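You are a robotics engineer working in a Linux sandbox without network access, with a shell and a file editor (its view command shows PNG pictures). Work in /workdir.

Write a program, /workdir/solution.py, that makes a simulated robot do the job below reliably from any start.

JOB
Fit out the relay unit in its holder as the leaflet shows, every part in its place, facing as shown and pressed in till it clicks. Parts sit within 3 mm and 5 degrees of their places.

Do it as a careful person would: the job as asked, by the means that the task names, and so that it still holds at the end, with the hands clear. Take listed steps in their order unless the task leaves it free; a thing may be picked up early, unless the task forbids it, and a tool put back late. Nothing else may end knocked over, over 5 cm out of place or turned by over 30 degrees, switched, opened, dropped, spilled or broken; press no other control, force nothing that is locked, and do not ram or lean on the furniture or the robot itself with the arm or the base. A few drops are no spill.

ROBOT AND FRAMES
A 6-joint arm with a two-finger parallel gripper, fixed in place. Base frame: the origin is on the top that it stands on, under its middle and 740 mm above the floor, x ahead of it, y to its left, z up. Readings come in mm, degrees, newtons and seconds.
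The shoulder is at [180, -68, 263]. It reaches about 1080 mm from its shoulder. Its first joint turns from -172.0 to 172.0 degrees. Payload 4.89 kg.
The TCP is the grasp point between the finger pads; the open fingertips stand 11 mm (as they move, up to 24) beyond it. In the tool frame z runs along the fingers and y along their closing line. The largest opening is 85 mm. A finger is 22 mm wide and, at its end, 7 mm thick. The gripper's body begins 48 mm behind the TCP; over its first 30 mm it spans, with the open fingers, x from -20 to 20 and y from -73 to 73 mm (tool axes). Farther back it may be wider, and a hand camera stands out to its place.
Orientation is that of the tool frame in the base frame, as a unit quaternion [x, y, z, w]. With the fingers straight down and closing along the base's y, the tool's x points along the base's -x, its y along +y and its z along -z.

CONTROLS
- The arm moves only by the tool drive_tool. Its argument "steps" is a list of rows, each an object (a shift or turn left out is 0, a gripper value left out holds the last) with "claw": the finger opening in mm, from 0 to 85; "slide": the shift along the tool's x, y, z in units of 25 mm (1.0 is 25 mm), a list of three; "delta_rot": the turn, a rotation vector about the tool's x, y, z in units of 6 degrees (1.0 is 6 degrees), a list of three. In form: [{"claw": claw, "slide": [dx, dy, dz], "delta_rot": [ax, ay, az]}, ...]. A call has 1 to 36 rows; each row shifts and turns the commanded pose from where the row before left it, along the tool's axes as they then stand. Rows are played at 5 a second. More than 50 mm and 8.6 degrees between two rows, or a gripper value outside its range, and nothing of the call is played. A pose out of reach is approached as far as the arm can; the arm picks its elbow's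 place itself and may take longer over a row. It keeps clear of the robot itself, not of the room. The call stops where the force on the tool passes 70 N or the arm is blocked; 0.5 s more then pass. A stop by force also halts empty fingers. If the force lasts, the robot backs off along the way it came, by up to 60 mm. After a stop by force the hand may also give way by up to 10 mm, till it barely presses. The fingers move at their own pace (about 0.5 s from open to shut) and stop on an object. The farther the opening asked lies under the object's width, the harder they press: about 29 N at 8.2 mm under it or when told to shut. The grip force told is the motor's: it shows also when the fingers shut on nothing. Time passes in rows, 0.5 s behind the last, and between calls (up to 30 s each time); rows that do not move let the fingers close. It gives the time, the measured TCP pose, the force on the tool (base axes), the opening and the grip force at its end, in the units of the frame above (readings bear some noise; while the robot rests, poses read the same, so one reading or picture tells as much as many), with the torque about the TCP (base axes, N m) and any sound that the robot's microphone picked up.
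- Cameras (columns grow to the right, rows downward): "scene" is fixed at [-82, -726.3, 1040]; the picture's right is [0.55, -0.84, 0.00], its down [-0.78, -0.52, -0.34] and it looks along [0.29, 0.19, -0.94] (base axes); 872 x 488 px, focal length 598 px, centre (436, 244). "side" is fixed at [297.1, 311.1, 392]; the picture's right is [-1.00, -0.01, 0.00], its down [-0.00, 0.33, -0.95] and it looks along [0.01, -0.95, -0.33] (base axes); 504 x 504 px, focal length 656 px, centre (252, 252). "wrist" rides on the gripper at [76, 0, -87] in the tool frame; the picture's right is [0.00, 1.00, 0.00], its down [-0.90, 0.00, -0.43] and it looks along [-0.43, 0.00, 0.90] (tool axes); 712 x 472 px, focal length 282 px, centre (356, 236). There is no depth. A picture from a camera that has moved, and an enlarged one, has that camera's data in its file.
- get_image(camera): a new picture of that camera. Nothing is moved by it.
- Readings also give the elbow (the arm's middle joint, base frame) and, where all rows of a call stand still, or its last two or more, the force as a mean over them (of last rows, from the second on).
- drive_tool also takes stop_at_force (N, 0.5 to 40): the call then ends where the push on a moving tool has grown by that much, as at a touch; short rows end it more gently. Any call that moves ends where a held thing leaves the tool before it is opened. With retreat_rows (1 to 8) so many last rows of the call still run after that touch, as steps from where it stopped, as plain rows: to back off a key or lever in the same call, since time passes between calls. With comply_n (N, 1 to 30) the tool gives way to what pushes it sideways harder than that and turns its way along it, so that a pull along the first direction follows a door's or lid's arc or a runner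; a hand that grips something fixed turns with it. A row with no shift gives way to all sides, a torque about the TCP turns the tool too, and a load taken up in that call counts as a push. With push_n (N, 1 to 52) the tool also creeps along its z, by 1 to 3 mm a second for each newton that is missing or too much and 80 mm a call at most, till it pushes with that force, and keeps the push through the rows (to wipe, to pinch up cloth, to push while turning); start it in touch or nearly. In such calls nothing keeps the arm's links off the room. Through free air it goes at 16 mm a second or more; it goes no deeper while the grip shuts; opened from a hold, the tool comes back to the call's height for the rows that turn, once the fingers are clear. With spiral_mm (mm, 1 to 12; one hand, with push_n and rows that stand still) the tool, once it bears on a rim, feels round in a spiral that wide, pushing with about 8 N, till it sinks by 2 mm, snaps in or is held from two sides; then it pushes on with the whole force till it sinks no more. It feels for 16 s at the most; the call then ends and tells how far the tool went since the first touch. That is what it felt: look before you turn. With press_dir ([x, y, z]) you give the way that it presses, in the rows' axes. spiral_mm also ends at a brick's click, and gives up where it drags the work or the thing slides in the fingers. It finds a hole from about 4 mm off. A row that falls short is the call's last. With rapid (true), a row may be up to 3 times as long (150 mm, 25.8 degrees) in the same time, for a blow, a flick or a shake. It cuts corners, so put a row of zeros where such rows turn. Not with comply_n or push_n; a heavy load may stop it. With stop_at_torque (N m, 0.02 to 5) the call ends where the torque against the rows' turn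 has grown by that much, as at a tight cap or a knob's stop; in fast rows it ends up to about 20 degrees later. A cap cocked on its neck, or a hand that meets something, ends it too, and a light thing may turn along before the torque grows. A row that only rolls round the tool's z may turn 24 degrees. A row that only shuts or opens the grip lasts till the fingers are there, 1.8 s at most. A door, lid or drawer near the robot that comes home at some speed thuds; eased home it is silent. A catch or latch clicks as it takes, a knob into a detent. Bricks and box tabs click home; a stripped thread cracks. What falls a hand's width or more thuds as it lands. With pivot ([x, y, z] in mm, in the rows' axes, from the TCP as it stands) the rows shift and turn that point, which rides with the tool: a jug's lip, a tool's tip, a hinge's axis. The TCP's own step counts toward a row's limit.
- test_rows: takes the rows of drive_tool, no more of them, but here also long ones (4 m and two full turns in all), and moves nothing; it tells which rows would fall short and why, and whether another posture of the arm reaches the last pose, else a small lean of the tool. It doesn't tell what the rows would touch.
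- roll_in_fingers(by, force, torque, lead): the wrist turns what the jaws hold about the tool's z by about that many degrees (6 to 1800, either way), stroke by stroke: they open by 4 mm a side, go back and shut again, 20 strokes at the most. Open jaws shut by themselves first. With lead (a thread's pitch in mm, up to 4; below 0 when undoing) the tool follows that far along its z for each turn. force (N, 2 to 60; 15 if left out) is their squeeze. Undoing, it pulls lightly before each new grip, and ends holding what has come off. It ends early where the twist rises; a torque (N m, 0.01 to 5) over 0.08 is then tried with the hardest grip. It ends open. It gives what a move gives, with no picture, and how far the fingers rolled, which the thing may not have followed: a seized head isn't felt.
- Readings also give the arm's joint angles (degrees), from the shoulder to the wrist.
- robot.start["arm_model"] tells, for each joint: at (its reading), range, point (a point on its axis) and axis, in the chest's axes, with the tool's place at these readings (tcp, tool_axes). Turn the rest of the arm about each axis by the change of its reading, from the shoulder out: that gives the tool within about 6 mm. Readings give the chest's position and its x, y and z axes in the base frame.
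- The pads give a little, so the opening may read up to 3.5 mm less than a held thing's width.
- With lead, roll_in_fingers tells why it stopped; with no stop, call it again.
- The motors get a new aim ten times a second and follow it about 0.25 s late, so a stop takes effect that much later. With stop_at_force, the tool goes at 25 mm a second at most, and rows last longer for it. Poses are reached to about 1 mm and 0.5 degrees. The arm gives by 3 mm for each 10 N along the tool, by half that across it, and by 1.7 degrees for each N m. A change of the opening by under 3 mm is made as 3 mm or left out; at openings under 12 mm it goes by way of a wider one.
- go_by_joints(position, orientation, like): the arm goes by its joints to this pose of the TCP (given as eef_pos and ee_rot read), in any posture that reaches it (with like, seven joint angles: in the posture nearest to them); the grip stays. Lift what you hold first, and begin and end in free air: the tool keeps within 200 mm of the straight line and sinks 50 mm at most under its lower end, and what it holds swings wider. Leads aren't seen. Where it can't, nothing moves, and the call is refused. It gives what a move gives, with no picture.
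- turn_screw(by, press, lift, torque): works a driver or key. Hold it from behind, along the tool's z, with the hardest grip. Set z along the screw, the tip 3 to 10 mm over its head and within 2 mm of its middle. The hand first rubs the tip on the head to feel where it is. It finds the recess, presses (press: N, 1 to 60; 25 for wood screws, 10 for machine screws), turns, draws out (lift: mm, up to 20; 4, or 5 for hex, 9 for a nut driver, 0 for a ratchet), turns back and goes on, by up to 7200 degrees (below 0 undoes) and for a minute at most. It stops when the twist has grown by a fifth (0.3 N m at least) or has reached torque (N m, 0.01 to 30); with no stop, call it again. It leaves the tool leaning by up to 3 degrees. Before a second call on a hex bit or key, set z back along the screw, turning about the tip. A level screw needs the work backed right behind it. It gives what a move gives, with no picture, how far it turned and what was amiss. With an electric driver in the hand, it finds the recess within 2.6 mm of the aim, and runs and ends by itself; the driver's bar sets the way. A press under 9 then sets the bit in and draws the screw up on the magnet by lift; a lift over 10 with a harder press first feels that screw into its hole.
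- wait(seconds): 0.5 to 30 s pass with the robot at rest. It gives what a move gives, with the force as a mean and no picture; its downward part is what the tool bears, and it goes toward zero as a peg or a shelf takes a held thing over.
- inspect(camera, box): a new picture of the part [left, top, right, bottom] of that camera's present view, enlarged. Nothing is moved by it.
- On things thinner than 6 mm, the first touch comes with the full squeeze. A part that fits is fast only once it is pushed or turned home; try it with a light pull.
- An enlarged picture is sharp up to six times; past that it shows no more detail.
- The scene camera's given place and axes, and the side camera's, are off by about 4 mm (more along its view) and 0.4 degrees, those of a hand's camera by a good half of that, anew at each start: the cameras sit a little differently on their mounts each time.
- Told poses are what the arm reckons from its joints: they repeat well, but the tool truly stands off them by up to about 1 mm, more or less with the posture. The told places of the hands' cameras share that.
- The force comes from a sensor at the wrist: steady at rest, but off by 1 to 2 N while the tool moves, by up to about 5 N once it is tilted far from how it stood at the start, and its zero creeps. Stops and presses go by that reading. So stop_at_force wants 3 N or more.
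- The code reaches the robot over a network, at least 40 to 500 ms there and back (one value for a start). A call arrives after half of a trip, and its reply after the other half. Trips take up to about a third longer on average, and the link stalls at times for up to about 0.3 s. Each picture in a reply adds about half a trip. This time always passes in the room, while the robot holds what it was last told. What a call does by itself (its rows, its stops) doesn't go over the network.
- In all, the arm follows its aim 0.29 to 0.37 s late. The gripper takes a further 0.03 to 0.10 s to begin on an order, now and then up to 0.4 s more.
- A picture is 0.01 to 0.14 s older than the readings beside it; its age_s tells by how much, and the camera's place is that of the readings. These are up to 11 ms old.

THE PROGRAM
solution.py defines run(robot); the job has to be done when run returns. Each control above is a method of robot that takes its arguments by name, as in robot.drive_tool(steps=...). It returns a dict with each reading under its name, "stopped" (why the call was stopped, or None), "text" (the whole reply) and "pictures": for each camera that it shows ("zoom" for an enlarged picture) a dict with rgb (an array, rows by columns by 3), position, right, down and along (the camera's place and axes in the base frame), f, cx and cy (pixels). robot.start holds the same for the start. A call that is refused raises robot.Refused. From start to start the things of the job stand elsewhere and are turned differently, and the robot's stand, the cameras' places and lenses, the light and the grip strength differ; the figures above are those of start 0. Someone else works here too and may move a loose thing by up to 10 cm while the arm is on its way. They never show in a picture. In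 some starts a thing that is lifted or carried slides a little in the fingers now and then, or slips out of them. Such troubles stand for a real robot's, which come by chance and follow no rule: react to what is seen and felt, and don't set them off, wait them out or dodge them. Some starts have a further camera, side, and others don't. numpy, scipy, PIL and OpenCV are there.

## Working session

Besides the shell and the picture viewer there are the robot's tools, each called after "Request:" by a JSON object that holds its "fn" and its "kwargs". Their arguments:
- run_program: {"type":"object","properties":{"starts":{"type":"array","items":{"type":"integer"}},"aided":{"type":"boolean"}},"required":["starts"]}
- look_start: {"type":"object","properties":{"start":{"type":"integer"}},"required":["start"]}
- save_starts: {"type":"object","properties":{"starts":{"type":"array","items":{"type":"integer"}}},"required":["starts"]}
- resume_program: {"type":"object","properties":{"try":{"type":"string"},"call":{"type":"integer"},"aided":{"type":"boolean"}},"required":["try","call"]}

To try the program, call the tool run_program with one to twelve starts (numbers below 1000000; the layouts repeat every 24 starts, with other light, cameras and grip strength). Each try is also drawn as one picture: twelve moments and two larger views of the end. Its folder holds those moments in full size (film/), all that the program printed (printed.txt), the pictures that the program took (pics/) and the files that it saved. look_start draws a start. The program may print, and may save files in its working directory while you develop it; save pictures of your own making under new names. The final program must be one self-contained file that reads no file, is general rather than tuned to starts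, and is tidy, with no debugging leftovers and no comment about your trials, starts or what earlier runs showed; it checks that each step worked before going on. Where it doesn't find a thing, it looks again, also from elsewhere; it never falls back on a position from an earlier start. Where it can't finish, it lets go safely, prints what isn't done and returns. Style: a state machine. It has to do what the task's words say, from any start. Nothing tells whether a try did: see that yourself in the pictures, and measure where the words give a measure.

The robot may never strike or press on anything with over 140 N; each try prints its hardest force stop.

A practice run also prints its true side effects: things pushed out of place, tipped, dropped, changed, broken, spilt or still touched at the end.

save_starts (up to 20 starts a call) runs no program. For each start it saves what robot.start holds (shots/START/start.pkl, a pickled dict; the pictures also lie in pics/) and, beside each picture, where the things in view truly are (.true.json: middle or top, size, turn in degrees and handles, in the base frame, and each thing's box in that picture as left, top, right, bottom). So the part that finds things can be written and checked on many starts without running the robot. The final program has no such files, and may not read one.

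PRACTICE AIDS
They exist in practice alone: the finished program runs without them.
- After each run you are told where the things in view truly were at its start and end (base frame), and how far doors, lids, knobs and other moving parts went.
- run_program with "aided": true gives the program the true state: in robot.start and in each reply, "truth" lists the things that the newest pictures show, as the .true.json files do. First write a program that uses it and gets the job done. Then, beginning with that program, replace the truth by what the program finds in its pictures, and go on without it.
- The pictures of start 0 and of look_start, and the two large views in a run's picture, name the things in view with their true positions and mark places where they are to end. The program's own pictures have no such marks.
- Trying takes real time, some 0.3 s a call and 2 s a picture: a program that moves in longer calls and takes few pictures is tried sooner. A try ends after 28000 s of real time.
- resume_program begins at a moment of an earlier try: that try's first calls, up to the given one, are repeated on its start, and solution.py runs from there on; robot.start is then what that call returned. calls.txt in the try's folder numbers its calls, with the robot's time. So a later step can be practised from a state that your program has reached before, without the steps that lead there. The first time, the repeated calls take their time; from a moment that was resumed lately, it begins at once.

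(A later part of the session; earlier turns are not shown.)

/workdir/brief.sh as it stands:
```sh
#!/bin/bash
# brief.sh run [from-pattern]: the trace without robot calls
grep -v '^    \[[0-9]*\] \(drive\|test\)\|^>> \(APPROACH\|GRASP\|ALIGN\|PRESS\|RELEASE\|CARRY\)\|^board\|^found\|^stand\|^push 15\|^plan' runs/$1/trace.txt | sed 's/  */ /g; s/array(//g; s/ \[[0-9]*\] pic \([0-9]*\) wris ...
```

```bash
cd /workdir; f() { ./brief.sh $1 165 | sed -n "/MISHAP/,\$p" | grep -v '^search\|^tray\|^clutter\|^>> \|^nought\|close 0.[0-4]' | grep -v 'search \[' | sed 's/^\(#[0-9]* \)\{4,\}/.. /' | head -$2; echo; }; f 036_start104 26; f 036_start108 22; f 036_start114 14; grep -B4 -m1 'fell short' runs/036_start108/trace.txt | cut -c1-260
```

```text
MISHAP [ 306.47 -419.62 80.44 -1.8 -1.75 -74.09] -2.458937920972218
Trouble in CARRY: the relay guard slipped from the fingers
#39 #40 #41 close 0.8 [ 346.03 -360.71 11.51 -4.27 -3.74 -60. ] [ 0.09 -0.03 1. ] 4.907694751120942
grasp relay guard [ 346.03 -360.71 11.51 -4.27 -3.74 -60. ] pitch -5 0 yaw -60 w 44.8 z [-0. 0. 36.09] last True goal up [-0. 0. 1.] chain 1
#42 hover 0.87 [ 0.24 0. 0.58 0.11 -0.19 -0.03]
#43 at 0.8 [ 0.44 -0. -0.15 -0.01 -0.06 -0. ] tool off [ 0. 0.25 0.27 0.14 0.29 -0.06]
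#44 held 0.71 [0.1 0.1 1. ] [-0.2 0.7 -0.1]
Trouble in ALIGN: the arm fell short
#45 held 0.64 [0.3 0.3 3.9] [ 0.2 1.2 -0.1]
#46 held 0.62 [0.3 0.2 4.4] [-0.3 1.1 -0.1]
touch [ 0.8 0.51 19.99 0.05 -0.37 0.02]
push 25 [ 3.5 0.22 -2.81 -0.03 -0.77 0.02]
#47 seated 0.36 [ 0.5 -0.43 -3.28 -0.11 0.47 -0.73]
Trouble in RELEASE: the relay guard doesn't stand in its socket
#49 #50 #51 close 0.57 [ 243.77 -576.22 45.91 -61.92 -61.91 73.75] [-0. -0.98 0.17] 23.805033158360263
#91 #92 #93 close 0.59 [ 227.94 -516.81 23.05 4.2 3.32 89.98] [0.01 0.08 1. ] 20.53455739189469
grasp relay guard [ 227.94 -516.81 23.05 -3.32 4.2 -89.91] pitch 1 0 yaw -90 w 44.8 z [-0. 0. 36.09] last True goal up [-0. 0. 1.] chain 1
#94 hover 0.59 [ 0.83 -0.34 -0.77 -0.1 -0.37 -0.07]
#95 at 0.34 [ 0.05 0.01 -0.02 0.13 -0.01 0.18] tool off [-0.65 -0.36 -1.68 0. 0.29 0.2 ]
Trouble in GRASP: the relay guard isn't between the fingers
#97 #98 #99 close 0.58 [ 244.11 -572.02 44.24 -61.19 -61.44 73.91] [ 0. -0.98 0.19] 22.030359708748943
#100 clutter 0.2836893
grasp relay guard [ 244.11 -572.02 44.24 -61.19 -61.44 73.91] pitch -30 60 yaw -90 w 32.6 z [ 39.15 -43.81 16.3 ] last False goal up [ 1. -0. -0.] chain 2
#101 hover 0.33 [ 9.8 1.75 -1.92 0.11 2.38 -0.66]
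Trouble in APPROACH: the relay guard isn't where it was
#106 #107 #108 close 0.55 [ 234.92 -530.38 47.6 13.58 14.46 89.33] [-0.01 0.31 0.95] 40.113196167890834

MISHAP [446.38 333. 84.94 -1.74 10.98 14.16] 10.992910674300724
Trouble in CARRY: the relay guard slipped from the fingers
#43 #44 #45 close 0.58 [415.53 429.78 0.36 0.53 0.13 2.95] [-0. 0.01 1. ] 0.018153576218552847
grasp relay guard [415.53 429.78 0.36 0.53 0.13 2.95] pitch 15 15 yaw -177 w 44.8 z [-15.21 0. 49.89] last True goal up [0. 0. 1.] chain 1
#46 hover 0.74 [ 0.39 -0.24 -0.71 -0.38 -0.25 0.12]
#47 at 0.69 [ 0.1 -0.03 0.31 -0.12 0.06 0.09] tool off [-0.42 -0.2 0.4 0.18 0.05 -0.12]
#48 held 0.69 [-0.1 0.2 1.3] [0.2 0.4 0.1]
Trouble in ALIGN: the arm fell short
#49 held 0.56 [ 0.4 0.2 -1.2] [-0.3 0.7 0. ]
Trouble in ALIGN: the arm fell short
#50 held 0.57 [-1.2 -0.3 6.1] [0.3 1. 0.3]
#51 held 0.56 [-0.1 0.4 -0.4] [-0.7 -0.6 0. ]
touch [-0.51 0.8 3.97 0.1 0.1 0.08]
#52 seated 0.26 [ 0.19 0.05 -0.45 0.28 -1.45 -0.79]
Trouble in RELEASE: the relay guard doesn't stand in its socket
#63 #64 #65 close 0.5 [ 513.15 252.42 47.34 -0.12 -117.55 -136. ] [0. 0.99 0.14] 24.92846917773697
#86 #87 #88 close 0.57 [633.82 449.18 94.63 -39.94 50.29 91.52] [-0.82 0.17 0.55] 36.51647589965969
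#89 #90 #91 close 0.62 [677.99 434. 109.87 -44.42 49.51 89.43] [-0.85 0.12 0.51] 50.95100367249338
#92 clutter 0.35163477
grasp relay guard [677.99 434. 109.87 -47.53 -42.65 -72.92] pitch 1 60 yaw -84 w 44.8 z [64.27 0. 43.01] last True goal up [0. 0. 1.] chain 1
#93 hover 0.21 [-10.82 -6.59 16.56 15.97 117.03 -5.77]
Trouble in APPROACH: the relay guard isn't where it was

MISHAP [ 323.6 -464.12 72.1 -7.28 -7.85 -87.71] -10.308179121318643
Trouble in CARRY: the relay guard slipped from the fingers
Trouble in SEARCH: no relay guard is to be seen
#133 tray [ 166.84 -828.6 -1.88 0.32 0.41 -122.28]
#134 tray [ 253.17 -281.71 -1.69 -0.03 -0.06 -89.92]
grasp relay guard [ 70.71 -794.05 4. 0.09 -0.45 -122.27] pitch 0 0 yaw 58 w 44.8 z [ 0. 0. 36.09] last True goal up [-0. 0. 1.] chain 1
#135 hover 0.49 [ 8.73 4.15 -0.8 0.03 -0.01 0.09]
grasp relay guard [ 69.56 -803.65 3.24 0.09 -0.48 -122.18] pitch 0 0 yaw 58 w 44.8 z [ 0. 0. 36.09] last True goal up [-0. 0. 1.] chain 1
#136 hover 0.49 [-0.18 0.8 0.03 -0.13 0.01 0.03]
#137 at 0.52 [-0.16 -0.93 0.47 0. 0.07 -0.17] tool off [ 0.28 -0.12 0.81 0.36 0.2 -0.48]
Trouble in GRASP: the grip on the relay guard is amiss
#149 #150 #151 close 0.52 [ -95.47 -885.39 134.87 1.55 -87.91 -1.58] [1. 0.03 0.04] 67.92318853581871
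#174 #175 #176 close 0.58 [ 229.33 -513.29 50.36 -67.66 -66.98 70.69] [-0.01 -1. 0.05] 27.533891915705375
Trouble in SEARCH: no relay guard is to be seen

held 0.69 [-0.1  0.2  1.3] [0.2 0.4 0.1]
board 0.6 [ 0.37  1.01  0.11 -0.01  0.01 -0.  ]
    [172] drive_tool 5  t388.3 p[504.0, 310.2, 96.7] F[-2.3, 0.1, 16.9] op44.7/30.4  (2.9s)
    [173] drive_tool 2  t389.5 p[504.5, 310.4, 94.9] F[-2.9, -3.8, 27.5] op45.1/29.8  (1.9s)
Trouble in ALIGN: the arm fell short
```

```bash
cd /workdir && ls && wc -l main.py src/*.py dev_hooks.py && cat build.sh && cat main.py
```

```text
__pycache__
ba.pkl
ba.py
ba2.py
base_explore.py
board.pkl
brief.sh
build.sh
cal.pkl
dev_hooks.py
dots.pkl
ed.py
far.pkl
fitboard.py
fitdims.py
fitparts.py
fitparts2.py
inhand.py
lg.py
lib.py
m0.npy
main.py
mont.py
old
overs.pkl
parts0.pkl
parts1.pkl
pics
runs
shots
show.py
solution.py
src
start0
stats.py
stats2.py
t1.py
t10.py
t11.py
t12.py
t13.py
t14.py
t15.py
t16.py
t17.py
t18.py
t19.py
t2.py
t20.py
t21.py
t22.py
t23.py
t24.py
t25.py
t26.py
t27.py
t28.py
t29.py
t3.py
t30.py
t31.py
t32.py
t33.py
t34.py
t35.py
t36.py
t37.py
t38.py
t4.py
t40.py
t41.pkl
t41.py
t42.py
t43.py
t44.py
t45.py
t46.py
t47.py
t48.py
t49.py
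t5.py
t50.py
t51.py
t52.py
t53.py
t54.py
t6.py
t7.py
t8.py
t9.py
v
x_job.py
x_lift.py
x_survey.py
   538 main.py
   304 src/a_geometry.py
   175 src/b_things.py
   437 src/c_vision.py
   203 src/d_arm.py
   237 src/e_plan.py
   117 dev_hooks.py
  2011 total
#!/bin/bash
# usage: build.sh main.py [final]
cd /workdir
if [ "$2" = final ]; then cat src/[a-e]_*.py $1 | grep -v '  # dev$' > solution.py
else cat src/[a-e]_*.py $1 dev_hooks.py > solution.py; fi
python3 -m py_compile solution.py && wc -l solution.py


# --------------------------------------------------------------------------------------
# The job
# --------------------------------------------------------------------------------------

SEEN, SEEN_AFAR, SURELY_SEEN = 0.45, 0.5, 0.58
PUSHES = (15, 25, 35, 45)
SIDES = (0, -70, 70)
TRIES_A_STEP, TRIES_A_GRASP = 36, 3
KINDS = sorted(dict.fromkeys(step.kind for step in STEPS), key=lambda kind: -kind.shape.radius)


class State(Enum):
    FIND_UNIT = auto()
    STAND_BACK = auto()
    OVERVIEW = auto()
    MEASURE = auto()
    SURVEY = auto()
    CHOOSE = auto()
    SEARCH = auto()
    READ_RATING = auto()
    FIND_ROOM = auto()
    DRAG = auto()
    APPROACH = auto()
    GRASP = auto()
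    CARRY = auto()
    SET_DOWN = auto()
    ALIGN = auto()
    PRESS = auto()
    RELEASE = auto()
    TAMP = auto()
    RECOVER = auto()
    LEAVE = auto()
    END = auto()


# Where to go on after trouble in a state; from all others it is RECOVER.
AFTER_TROUBLE = {State.FIND_UNIT: State.STAND_BACK, State.STAND_BACK: State.FIND_UNIT,
                 State.OVERVIEW: State.FIND_UNIT, State.MEASURE: State.OVERVIEW,
                 State.SURVEY: State.SURVEY, State.SEARCH: State.SURVEY, State.LEAVE: State.END}


def surround(place, shape, margin):
    """Points round the shape, for framing a picture."""
    corners = carry(place, shape.corners)
    return np.concatenate([corners + margin * np.array([x, y, 0]) for x, y in rectangle(2, 2)])


def square(middle, side):
    return middle + np.c_[rectangle(side, side), np.zeros(4)]


class Job:
    """The state machine. Each state is the method of that name, and returns the next state."""

    def __init__(self, robot):
        self.robot, self.arm = robot, Arm(robot)
        self.fitted, self.tries, self.patience, self.clicks = [], 0, 0, 0
        self.rough_board = self.bench = None
        self.part = self.seat = self.move = self.in_hand = self.gripped = self.last_seen = None

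    def run(self):
        state = State.FIND_UNIT
        while state is not State.END:
            _say('>>', state.name, STEPS[min(len(self.fitted), len(STEPS) - 1)].name)  # dev
            try:
                state = getattr(self, state.name.lower())()
            except (Trouble, self.robot.Refused) as trouble:
                print(f"Trouble in {state.name}: {trouble}")
                self.tries += 1
                state = AFTER_TROUBLE.get(state, State.RECOVER)
            if self.tries >= TRIES_A_STEP and state is not State.END:
                state = State.LEAVE
        if len(self.fitted) < len(STEPS):
            print("Not done:", ", ".join(f"{step.kind.name} at {step.name}" for step in STEPS[len(self.fitted):]))

    @property
    def step(self):
        return STEPS[len(self.fitted)]

    @property
    def attempt(self):
        """0, 1 or 2, as the tries for the step run out."""
        return min(2, 3 * self.tries // TRIES_A_STEP)

    # ---- Moving and looking ----

    def raised(self, tool, level=CLEAR_HEIGHT):
        """The tool pose, lifted till the hand and its load are above the level."""
        bottom = lowest(tool, hand_shape(round(self.arm.opening)))
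        if self.in_hand is not None:
            bottom = min(bottom, lowest(tool @ self.in_hand, self.part.kind.shape))
        return shifted(tool, UP * max(0.0, level - bottom))

    def route(self, target):
        return self.raised(self.arm.place), self.raised(target), target

    def passable(self, *stations):
        poses = self.arm.way(stations)
        return all(map(self.bench.spares_leaflet, poses[1:])) and self.arm.can_go(poses)

    def go(self, *stations, **options):
        if not self.arm.move(*stations, **options):
            self.tries += TRIES_A_STEP // 3 * self.arm.knocked
            raise Trouble(self.arm.reply["stopped"] or "the arm fell short")

    def look(self, points):
        view = self.arm.look(points, self.bench.bodies(but=self.part))
        _tag(bench=_dump(self.bench), step=self.step.name, opening=self.arm.opening, mount=self.arm.mount, cast=self.arm.cast, in_hand=self.in_hand, board=self.bench.board, place=self.part and self.part.place)  # dev
        return view

    def see(self, points, distance, **wishes):
        """Goes to where the camera sees the points, and takes a picture of them."""
        for tool in self.bench.vantages(points.mean(axis=0), distance, **wishes)[:12]:
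            if self.passable(*self.route(tool)):
                self.go(*self.route(tool))
                return self.look(points)
        raise Trouble("no way to a viewpoint")

    # ---- Finding things ----

    def find_unit(self):
        """Seeks the board from afar, with the fixed camera and the hand's."""
        table = pose(self.arm.links.shoulder * (1, 1, 0))
        views = View(self.robot.get_image(camera="scene")["pictures"]["scene"]), self.arm.look()
        score, self.rough_board = best_first(Sweep([view], table, (950, 950), 6, 140).best(BOARD_AFAR, np.eye(4), 1)[0]
                                             for view in views)[0]
        _say('afar', score, _short(self.rough_board))  # dev
        if score < SEEN_AFAR:
            raise Trouble("the relay unit isn't to be seen")
        return State.OVERVIEW

    def stand_back(self):
        """Warily draws the hand up and in, and turns it, which changes what both cameras see."""
        arm = self.arm
        self.tries += TRIES_A_STEP // 6
        outward = (arm.place[:3, 3] - arm.links.shoulder) * (1, 1, 0)
        spot = arm.place[:3, 3] - unit(outward) * np.clip(np.linalg.norm(outward) - 400, 0, 120)
        spot[2] = min(spot[2] + 100, 520)
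        for swerve in (70, -140, 0):
            tool = pose(spot, tool_axes(heading(arm.place[:3, 1]) - 90 + swerve, 15))
            if arm.can_go(arm.way([tool])):
                arm.move(tool, opening=12, stop_at_force=15)
                break
        return State.FIND_UNIT

    def overview(self):
        """Goes high over the board, and finds the trays and the leaflet from there."""
        arm, board = self.arm, self.rough_board
        above = viewpoint(board[:3, 3], heading(board[:3, 1]), 15 - 10 * (self.tries % 3), 550)
        swing = arm.links.swing(above[:3, 3]) - arm.links.swing(arm.place[:3, 3])
        high = shifted(arm.place, UP * max(0.0, 320 - arm.place[2, 3]))
        for share in (0, 0.2, 0.35, 0.5, 0.75):
            if arm.can_go(arm.way((arm.links.swung(high, share * swing), above))):
                self.go(arm.links.swung(high, share * swing), above, opening=12)
                break
        view = arm.look()
        _tag(tag='over')  # dev
        score, board = Sweep([view], board, (80, 80), 3, 140).best(BOARD_AFAR, np.eye(4), 1)[0]
        scores, trays = zip(*Sweep([view], board, (450, 250), 6, 170).best(TRAY_AFAR, np.eye(4), 2, (-90, 90)))
        _say('board', score, 'trays', scores)  # dev
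        if min(score, *scores) < SEEN_AFAR:
            raise Trouble("the relay unit and both trays don't show")
        arm.cast = view.cast = colour_cast(view, trays)
        view.blockers += [(board, BOARD_BODY)] + [(tray, TRAY_AFAR) for tray in trays]
        _, leaflet = Sweep([view], board @ pose((0, 190, 0)), (200, 90), 4, 220).best(LEAFLET_FOOT, np.eye(4), 1, (-30, 30))[0]
        _say('leaflet', _short(inverse(board) @ leaflet))  # dev
        self.bench = Bench(arm.links, board, trays, leaflet, self.fitted)
        return State.MEASURE

    def measure(self):
        """Looks at the board from several sides, for its exact place and the camera's."""
        bench, views = self.bench, []
        for along, side, pitch, distance in ((0, 0, 25, 260), (-50, 0, -5, 160), (50, -90, -12, 170),
                                             (-40, -90, 20, 170), (0, -140, 15, 200)):
            tool = viewpoint(carry(bench.board, (along, 0, 25)), heading(bench.board[:3, 1]) + side, pitch, distance)
            if self.passable(*self.route(tool)):
                self.go(*self.route(tool))
                views.append(self.look(surround(bench.board, BOARD, 6)))
        if len(views) < 3:
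            raise Trouble("too few views of the board")
        board, mount = calibrate(views, bench.board)
        _say('board', _short(board), 'mount', _short(mount), 'cast', self.arm.cast, len(views), support(views, BOARD, board))  # dev
        if support(views, BOARD, board) < 0.5:
            raise Trouble("the sockets don't show clearly")
        bench.board, self.arm.mount = board, mount
        return State.SURVEY

    def survey(self):
        """Looks at each tray from nearer, and notes its place and what stands in it."""
        bench, sweeps = self.bench, []
        self.part, bench.parts = None, []
        for tray in sorted(bench.trays, key=lambda tray: -np.linalg.norm(tray[:2, 3])):
            view = self.see(carry(tray, TRAY.corners * (1.05, 1.05, 3)), 400, side=SIDES[self.attempt])
            _, tray = pinpoint([view], TRAY_AFAR, tray, 18, 6)
            sweeps.append(Sweep([view], flat_pose(*tray[:2, 3], 0, heading(tray[:3, 0])), (105, 130), 2, 75))
            _say('tray', _short(tray))  # dev
        bench.trays = [sweep.centre for sweep in sweeps]
        for kind in KINDS:
            for score, place in self.sightings(sweeps, kind, [shifted(kind.upright, TRAY_FLOOR * UP)]):
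                in_full_view = any(sweep.views[0].shows(carry(place, kind.shape.corners)).all() for sweep in sweeps)
                if score > SEEN_AFAR and in_full_view and bench.missing(kind) and bench.is_free(kind, place):
                    bench.parts.append(Part(kind, kind.handiest(place, bench.board)))
                    _say('found', kind.name, round(score, 2), _short(bench.parts[-1].place))  # dev
        stands = [pinpoint(sweep.views, FUSE_STAND, sweep.best(FUSE_STAND, pose(TRAY_FLOOR * UP), 1)[0][1], 9) for sweep in sweeps]
        _say('stand', [round(score, 2) for score, _ in stands])  # dev
        bench.stands = [stand for score, stand in stands if score > SEEN]
        return State.CHOOSE

    def sightings(self, sweeps, kind, rests):
        """The (merit, place) at which the sweeps' pictures may show a part of this kind, the best first."""
        roughs = best_first((score, rough, sweep) for sweep, rest in product(sweeps, rests)
                            for score, rough in sweep.best(kind.shape, rest, 4) if score > 0.3 and self.bench.is_free(kind, rough))
        return best_first(pinpoint(sweep.views, kind.shape, rough, 9, spins=(0, 180)) for _, rough, sweep in roughs[:12])

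    def search(self):
        """Looks for a part of the kind that is due: where it was last, then farther off."""
        kind, examined, self.part = self.step.kind, [], None
        for spot in self.bench.search_spots(self.last_seen, self.attempt == 1):
            with suppress(Trouble):
                for near in self.scan(kind, spot):
                    if all(np.linalg.norm((near - other)[:2]) > 15 for other in examined):
                        examined.append(near)
                        if self.examine(kind, near):
                            return State.CHOOSE
        self.tries += TRIES_A_STEP // 3
        raise Trouble(f"no {kind.name} is to be seen")

    def scan(self, kind, spot):
        """Looks at the bench round a spot; returns the points on which the part may lie, the likeliest first."""
        view = self.see(square(spot, 280), 380, pitch=15, side=SIDES[self.attempt])
        _tag(tag='search')  # dev
        floors = [TRAY_FLOOR] + [SOCKET_RIM] * bool(np.linalg.norm(spot - self.bench.board[:3, 3]) < 260)
        rests = [shifted(rest, floor * UP) for floor in floors for rest in [kind.upright, *kind.rests]]
        found = self.sightings([Sweep([view], pose(spot), (180, 180), 2, 80)], kind, rests)
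        _say('search', [(round(m, 2), carry(p, kind.shape.middle).round()) for m, p in found if m > 0.3])  # dev
        return [np.r_[carry(place, kind.shape.middle)[:2], lowest(place, kind.shape)] for score, place in found if score > 0.3]

    def examine(self, kind, near):
        """Looks at a spot from three sides, and notes the part if it lies there."""
        views, points = [], square(near + 10 * UP, 2 * kind.shape.radius + 40)
        for pitch, side in ((11, 0), (-15, -60), (-15, 60)):
            views.append(self.see(points, 170 + kind.shape.radius, pitch=pitch, side=side, unlike=views))
            _tag(tag='close', near=near)  # dev
        for _, place in locate(views, kind, near):
            if self.bench.is_free(kind, place):
                score, place = polish(views, kind.shape, place)
                _say('close', round(score, 2), _short(place), place[2, :3], lowest(place, kind.shape))  # dev
                if score > SURELY_SEEN:
                    self.bench.parts.append(Part(kind, kind.handiest(place, self.bench.board)))
                return score > SURELY_SEEN
        return False

    def find_room(self):
        """Finds a bare stretch of the table in front of the board, on which to turn a part over."""
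        patch = np.moveaxis(np.mgrid[-55:56:2.5, -55:56:2.5, 0:1], 0, -1)[:, :, 0]
        for along in (0, -80, 80):
            spot = self.bench.board @ pose((along, -170, 0))
            unevenness = clutter(self.see(carry(spot, square(np.zeros(3), 120)), 260), carry(spot, patch))
            _say('clutter', unevenness)  # dev
            if unevenness < 1.5:
                self.bench.bare_spot = spot
                return State.CHOOSE
        raise Trouble("the table in front of the board isn't bare")

    def forget_part(self, near):
        self.bench.parts.remove(self.part)
        self.part, self.in_hand, self.last_seen = None, None, near

    # ---- Taking a part ----

    def choose(self):
        """Picks the part for the step that is due, and the next move for it."""
        bench, kind = self.bench, self.step.kind
        self.seat = bench.board @ self.step.seat
        if bench.missing(kind):
            return State.SEARCH
        self.tries += 1
        for self.part in sorted(bench.loose(kind), key=lambda part: (not part.stands, apart(part.place, bench.board)[0])):
            top_shows = self.part.stands or (bench.is_parked(self.part) and self.part.place[2, 2] > -0.5)
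            if top_shows and not self.part.facing_known:
                return State.READ_RATING
            if self.part.stands and self.plan(halts=()):
                return State.APPROACH
        if bench.bare_spot is None:
            return State.FIND_ROOM
        halts = [bench.bare_spot @ flat_pose(0, 0, 0, yaw) @ rest for rest in kind.rests for yaw in range(0, 360, 45)]
        return State.APPROACH if self.plan(halts) else State.DRAG

    def plan(self, halts):
        """Takes up the first move of the best chain that the arm can go through with, if there is any."""
        planner = Planner(self.bench, self.part, self.seat, halts)
        for chain in islice(iter(planner.best_chain, []), 40):
            for move in chain:
                if not self.passable(*self.route(move.pick), self.raised(move.pick, 90), self.raised(move.put, 90), move.put):
                    planner.bar(move.ends[0 if self.passable(*self.route(move.put)) else 1], move.grasp)
                    break
            else:
                self.move = chain[0]
                _say('grasp', self.part.kind.name, _short(self.part.place), 'pitch', round(pitch_of(self.move.pick)), round(pitch_of(self.move.put)), 'yaw', round(heading(self.move.pick[:3, 1]) - 90), 'w', self.move.width, 'z', _short(self.move.tool)[:3], 'last', self.move.last, 'goal up', self.move.goal[2, :3], 'chain', len(chain))  # dev
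                return True
        return False

    def drag(self):
        """Draws a part that the jaws can't get round into the open, with the shut fingers on its top."""
        arm, part = self.arm, self.part
        for tool, shift in islice(Planner(self.bench, part, self.seat).drags(), 20):
            if self.passable(*self.route(tool), shifted(tool, shift)):
                _say('drag', _short(tool), round(pitch_of(tool)), shift)  # dev
                self.go(*self.route(shifted(tool, 10 * UP)), opening=0)
                if arm.touch(shifted(tool, -3 * UP), 3):
                    arm.push(4, [STILL] * 2 + rows_along(arm.links.path(arm.place, shifted(arm.place, shift), 3)))
                arm.move(self.raised(arm.place))
                self.forget_part(part.middle + shift)
                return State.SEARCH
        self.forget_part(part.middle)
        self.tries += TRIES_A_STEP // 3
        raise Trouble(f"no way to get at the {part.kind.name}")

    def confirm(self, view):
        """Corrects the part's place by the picture; tells whether it was nearly right."""
        part, kind = self.part, self.part.kind
        _, place = pinpoint([view], kind.shape, part.place, 10, spins=(0,) if kind.rack else (0, 180))
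        score, place = polish([view], kind.shape, place)
        place = kind.turned_like(place, part.place)
        _say('hover', round(score, 2), _short(inverse(part.place) @ place))  # dev
        if score < SEEN:
            self.forget_part(part.middle)
            raise Trouble(f"the {kind.name} isn't where it was")
        distance, angle = apart(part.place, place)
        part.place = place
        return distance < 4 and angle < 6

    def read_rating(self):
        """Looks at a fuse's top, as only the rating on it tells which way the fuse faces."""
        part = self.part
        wishes = {} if part.stands else {"pitch": -40, "side": heading(part.place[:3, 2]) - heading(-self.bench.board[:3, 1])}
        views, side = [], 0
        while not side and len(views) < 3:
            views.append(self.see(surround(*part.body, 16), 160, unlike=views, **wishes))
            self.confirm(views[-1])
            side = nought_side(views[-1], part.place)
            _say('nought', side)  # dev
        if side < 0:
            part.place = part.place @ flat_pose(0, 0, 0, 180)
        part.facing_known = True
        return State.CHOOSE

    def approach(self):
        """Hovers over the part and makes sure of its place."""
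        self.go(*self.route(self.raised(self.part.place @ self.move.tool)), opening=self.move.pick_opening)
        return State.GRASP if self.confirm(self.look(surround(*self.part.body, 16))) else State.CHOOSE

    def grasp(self):
        """Lowers the fingers round the part (round a flat one, till they touch the floor), checks
        that it is between them, and shuts them."""
        arm, part, shape = self.arm, self.part, self.part.kind.shape
        tool = part.place @ self.move.tool
        self.go(self.raised(tool), shifted(tool, 25 * UP))
        arm.move(tool, step=8, stop_at_force=8)
        down = arm.is_at(tool, 3.0)
        if down and part.lies_flat:
            arm.touch(shifted(tool, -4 * UP), 3)
        view = self.look(surround(*part.body, 6))
        place = fit([view], shape, part.place, (1, 1, 0.2, 0.2, 0.2, 2), (1.0, 0.7, 0.5), pose(part.middle))
        _say('at', round(merit([view], shape, place), 2), _short(inverse(part.place) @ place), 'tool off', _short(inverse(place @ self.move.tool) @ arm.place))  # dev
        if not down or merit([view], shape, place) < 0.8 * SEEN:
            self.give_up_grasp(f"the {part.kind.name} isn't between the fingers")
        part.place, in_hand = place, inverse(arm.place) @ place
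        arm.grip(0)
        if not -3.6 < arm.opening - self.move.width < 1.5:
            arm.grip(self.move.pick_opening)
            self.give_up_grasp(f"the grip on the {part.kind.name} is amiss")
        self.in_hand, self.gripped = in_hand, in_hand
        self.clicks, self.patience = arm.clicks, self.tries + TRIES_A_GRASP
        return State.CARRY

    def give_up_grasp(self, reason):
        self.bench.setbacks.append(self.move.pick)
        self.forget_part(self.part.middle)
        raise Trouble(reason)

    def holds(self):
        return self.in_hand is not None and self.arm.opening > self.move.width - 3.6

    def check_grip(self):
        if not self.holds():
            raise Trouble(f"the {self.part.kind.name} slipped from the fingers")

    def carry(self):
        _mishap(self)  # dev
        self.go(*self.route(self.raised(self.move.goal @ inverse(self.in_hand))), step=30)
        self.check_grip()
        return State.ALIGN if self.move.last else State.SET_DOWN

    def sight_in_hand(self, points):
        """Measures the part in the fingers, in a picture that shows the points too."""
        arm, shape = self.arm, self.part.kind.shape
        view = self.look(np.r_[surround(arm.place @ self.in_hand, shape, 8), points])
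        share, place = find_in_hand(view, shape, arm.place, self.gripped)
        _say('held', round(share, 2), (carry(inverse(arm.place) @ place, shape.middle) - carry(self.gripped, shape.middle)).round(1), turn_of(inverse(arm.place) @ place @ inverse(self.gripped)).round(1))  # dev
        self.in_hand = inverse(arm.place) @ place
        view.blockers.append((place, shape))
        return view

    def let_go(self, place):
        """Opens the fingers, with the part at this place, and rises clear of it."""
        self.arm.grip(self.move.release_opening)
        self.part.place, self.in_hand = place, None
        self.arm.move(self.raised(self.arm.place, CLEAR_HEIGHT + 5))

    def lower_onto(self, place):
        """Lowers the part till it touches down at the place."""
        tool = place @ inverse(self.in_hand)
        self.arm.move(self.raised(tool), shifted(tool, 8 * UP), step=15)
        self.arm.touch(shifted(tool, -UP), 3)

    def set_down(self):
        """Puts the part on the table, to take it anew with a better grasp."""
        self.sight_in_hand(np.empty((0, 3)))
        self.lower_onto(self.move.goal)
        self.check_grip()
        _say('down', _short(inverse(self.move.goal) @ self.arm.place @ self.in_hand))  # dev
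        self.let_go(self.move.goal)
        return State.CHOOSE

    # ---- Fitting it ----

    def sight_socket(self):
        """Measures the part in the fingers and the board under it; returns the tool's pose that seats the part."""
        view = self.sight_in_hand(carry(self.seat, square(5 * UP, 75)))
        board = fit([view], BOARD, self.bench.board, (0.7, 0.7, 0.3, 0.05, 0.05, 0.2), (1.2, 0.8, 0.5), self.seat)
        _say('board', round(support([view], BOARD, board), 2), _short(inverse(self.seat) @ board @ self.step.seat))  # dev
        self.seat = board @ self.step.seat
        return self.seat @ inverse(self.in_hand)

    def align(self):
        """Brings the part's foot just over its socket."""
        tool = self.sight_socket()
        self.go(self.raised(tool), shifted(tool, (self.step.depth + 8) * UP), step=15)
        self.check_grip()
        self.arm.settle(shifted(self.sight_socket(), (self.step.depth + 4) * UP))
        return State.PRESS

    def clicked(self):
        return self.arm.clicks > self.clicks

    def press(self):
        """Feels for the socket, then pushes harder by stages till the part clicks or slides in the fingers."""
        arm = self.arm
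        tool = self.seat @ inverse(self.in_hand)
        arm.touch(shifted(tool, -UP), 4)
        _say('touch', _short(inverse(self.seat) @ arm.place @ self.in_hand))  # dev
        for force in PUSHES:
            if self.clicked() or arm.place[2, 3] < tool[2, 3] - 1.5:
                break
            self.check_grip()
            arm.push(force)
            _say('push', force, _short(inverse(self.seat) @ arm.place @ self.in_hand))  # dev
            if force > 20 and arm.place[2, 3] > tool[2, 3] + 4.5 and not self.clicked():
                arm.push(force, spiral_mm=4)
                print(self.step.name, 'spiral', _short(inverse(self.seat) @ arm.place @ self.in_hand))  # dev
                if arm.place[2, 3] > tool[2, 3] + 4.5 and not self.clicked():
                    raise Trouble(f"the {self.part.kind.name} didn't enter its socket")
        return State.RELEASE

    def release(self):
        """Eases the push, lets go, and looks at how the part sits."""
        shape = self.part.kind.shape
        self.arm.push(2)
        self.let_go(self.seat)
        view = self.look(surround(self.seat, shape, 10))
        place = fit([view], shape, self.seat, (0.4, 0.4, 3, 1, 1, 1), (2, 1.5, 1.0, 0.7, 0.5))
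        seen, (distance, angle) = support([view], shape, place) > SURELY_SEEN, apart(place, self.seat)
        _say('seated', round(support([view], shape, place), 2), _short(inverse(self.seat) @ place))  # dev
        if not seen and not self.clicked():
            self.forget_part(self.seat[:3, 3])
            raise Trouble(f"the {self.step.kind.name} doesn't stand in its socket")
        return self.step_done() if self.clicked() and not (seen and (distance > 2 or angle > 4)) else State.TAMP

    def tamp(self):
        """Presses on the part's top with the shut fingers, till it clicks."""
        arm, kind = self.arm, self.part.kind
        tool = pose(carry(self.seat, kind.top) + fingertip(0) * UP, tool_axes(heading(self.seat[:3, 1])))
        self.go(*self.route(self.raised(tool, CLEAR_HEIGHT + 5)), opening=0)
        arm.touch(shifted(tool, -UP), 4, step=3)
        for force in PUSHES:
            arm.push(force)
            _say('tamp', force, arm.place[2, 3] - tool[2, 3])  # dev
            if self.clicked() and arm.place[2, 3] < tool[2, 3] + 1:
                break
        home = self.clicked() or abs(arm.place[2, 3] - tool[2, 3]) < 1
        arm.move(self.raised(arm.place, CLEAR_HEIGHT + 5))
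        if not home:
            self.forget_part(self.seat[:3, 3])
            raise Trouble(f"the {kind.name} doesn't click in")
        return self.step_done()

    def step_done(self):
        self.forget_part(None)
        self.fitted.append(self.step)
        self.tries, self.bench.setbacks = 0, []
        return State.CHOOSE if len(self.fitted) < len(STEPS) else State.LEAVE

    # ---- When something has gone wrong, and the end ----

    def recover(self):
        """Goes on from what the hand now holds. A part that keeps giving trouble is put back and found anew."""
        if self.in_hand is not None:
            self.arm.grip(0)
            if self.clicked():
                return State.RELEASE
            if self.holds() and self.tries < self.patience:
                return State.CARRY
            if self.holds():
                self.put_back()
            self.forget_part((self.arm.place @ self.gripped)[:3, 3])
        self.arm.move(self.raised(self.arm.place))
        return State.CHOOSE

    def put_back(self):
        """Lets go of the part: in its socket if it has clicked, else where it was taken from."""
        if not self.clicked():
            self.arm.move(self.raised(self.arm.place))
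            self.lower_onto(self.part.place)
        self.let_go(self.part.place)

    def leave(self):
        """Empties the hand and takes it away."""
        if self.holds():
            self.put_back()
        self.arm.move(self.raised(self.arm.place, 150))
        return State.END


def run(robot):
    Job(robot).run()
```

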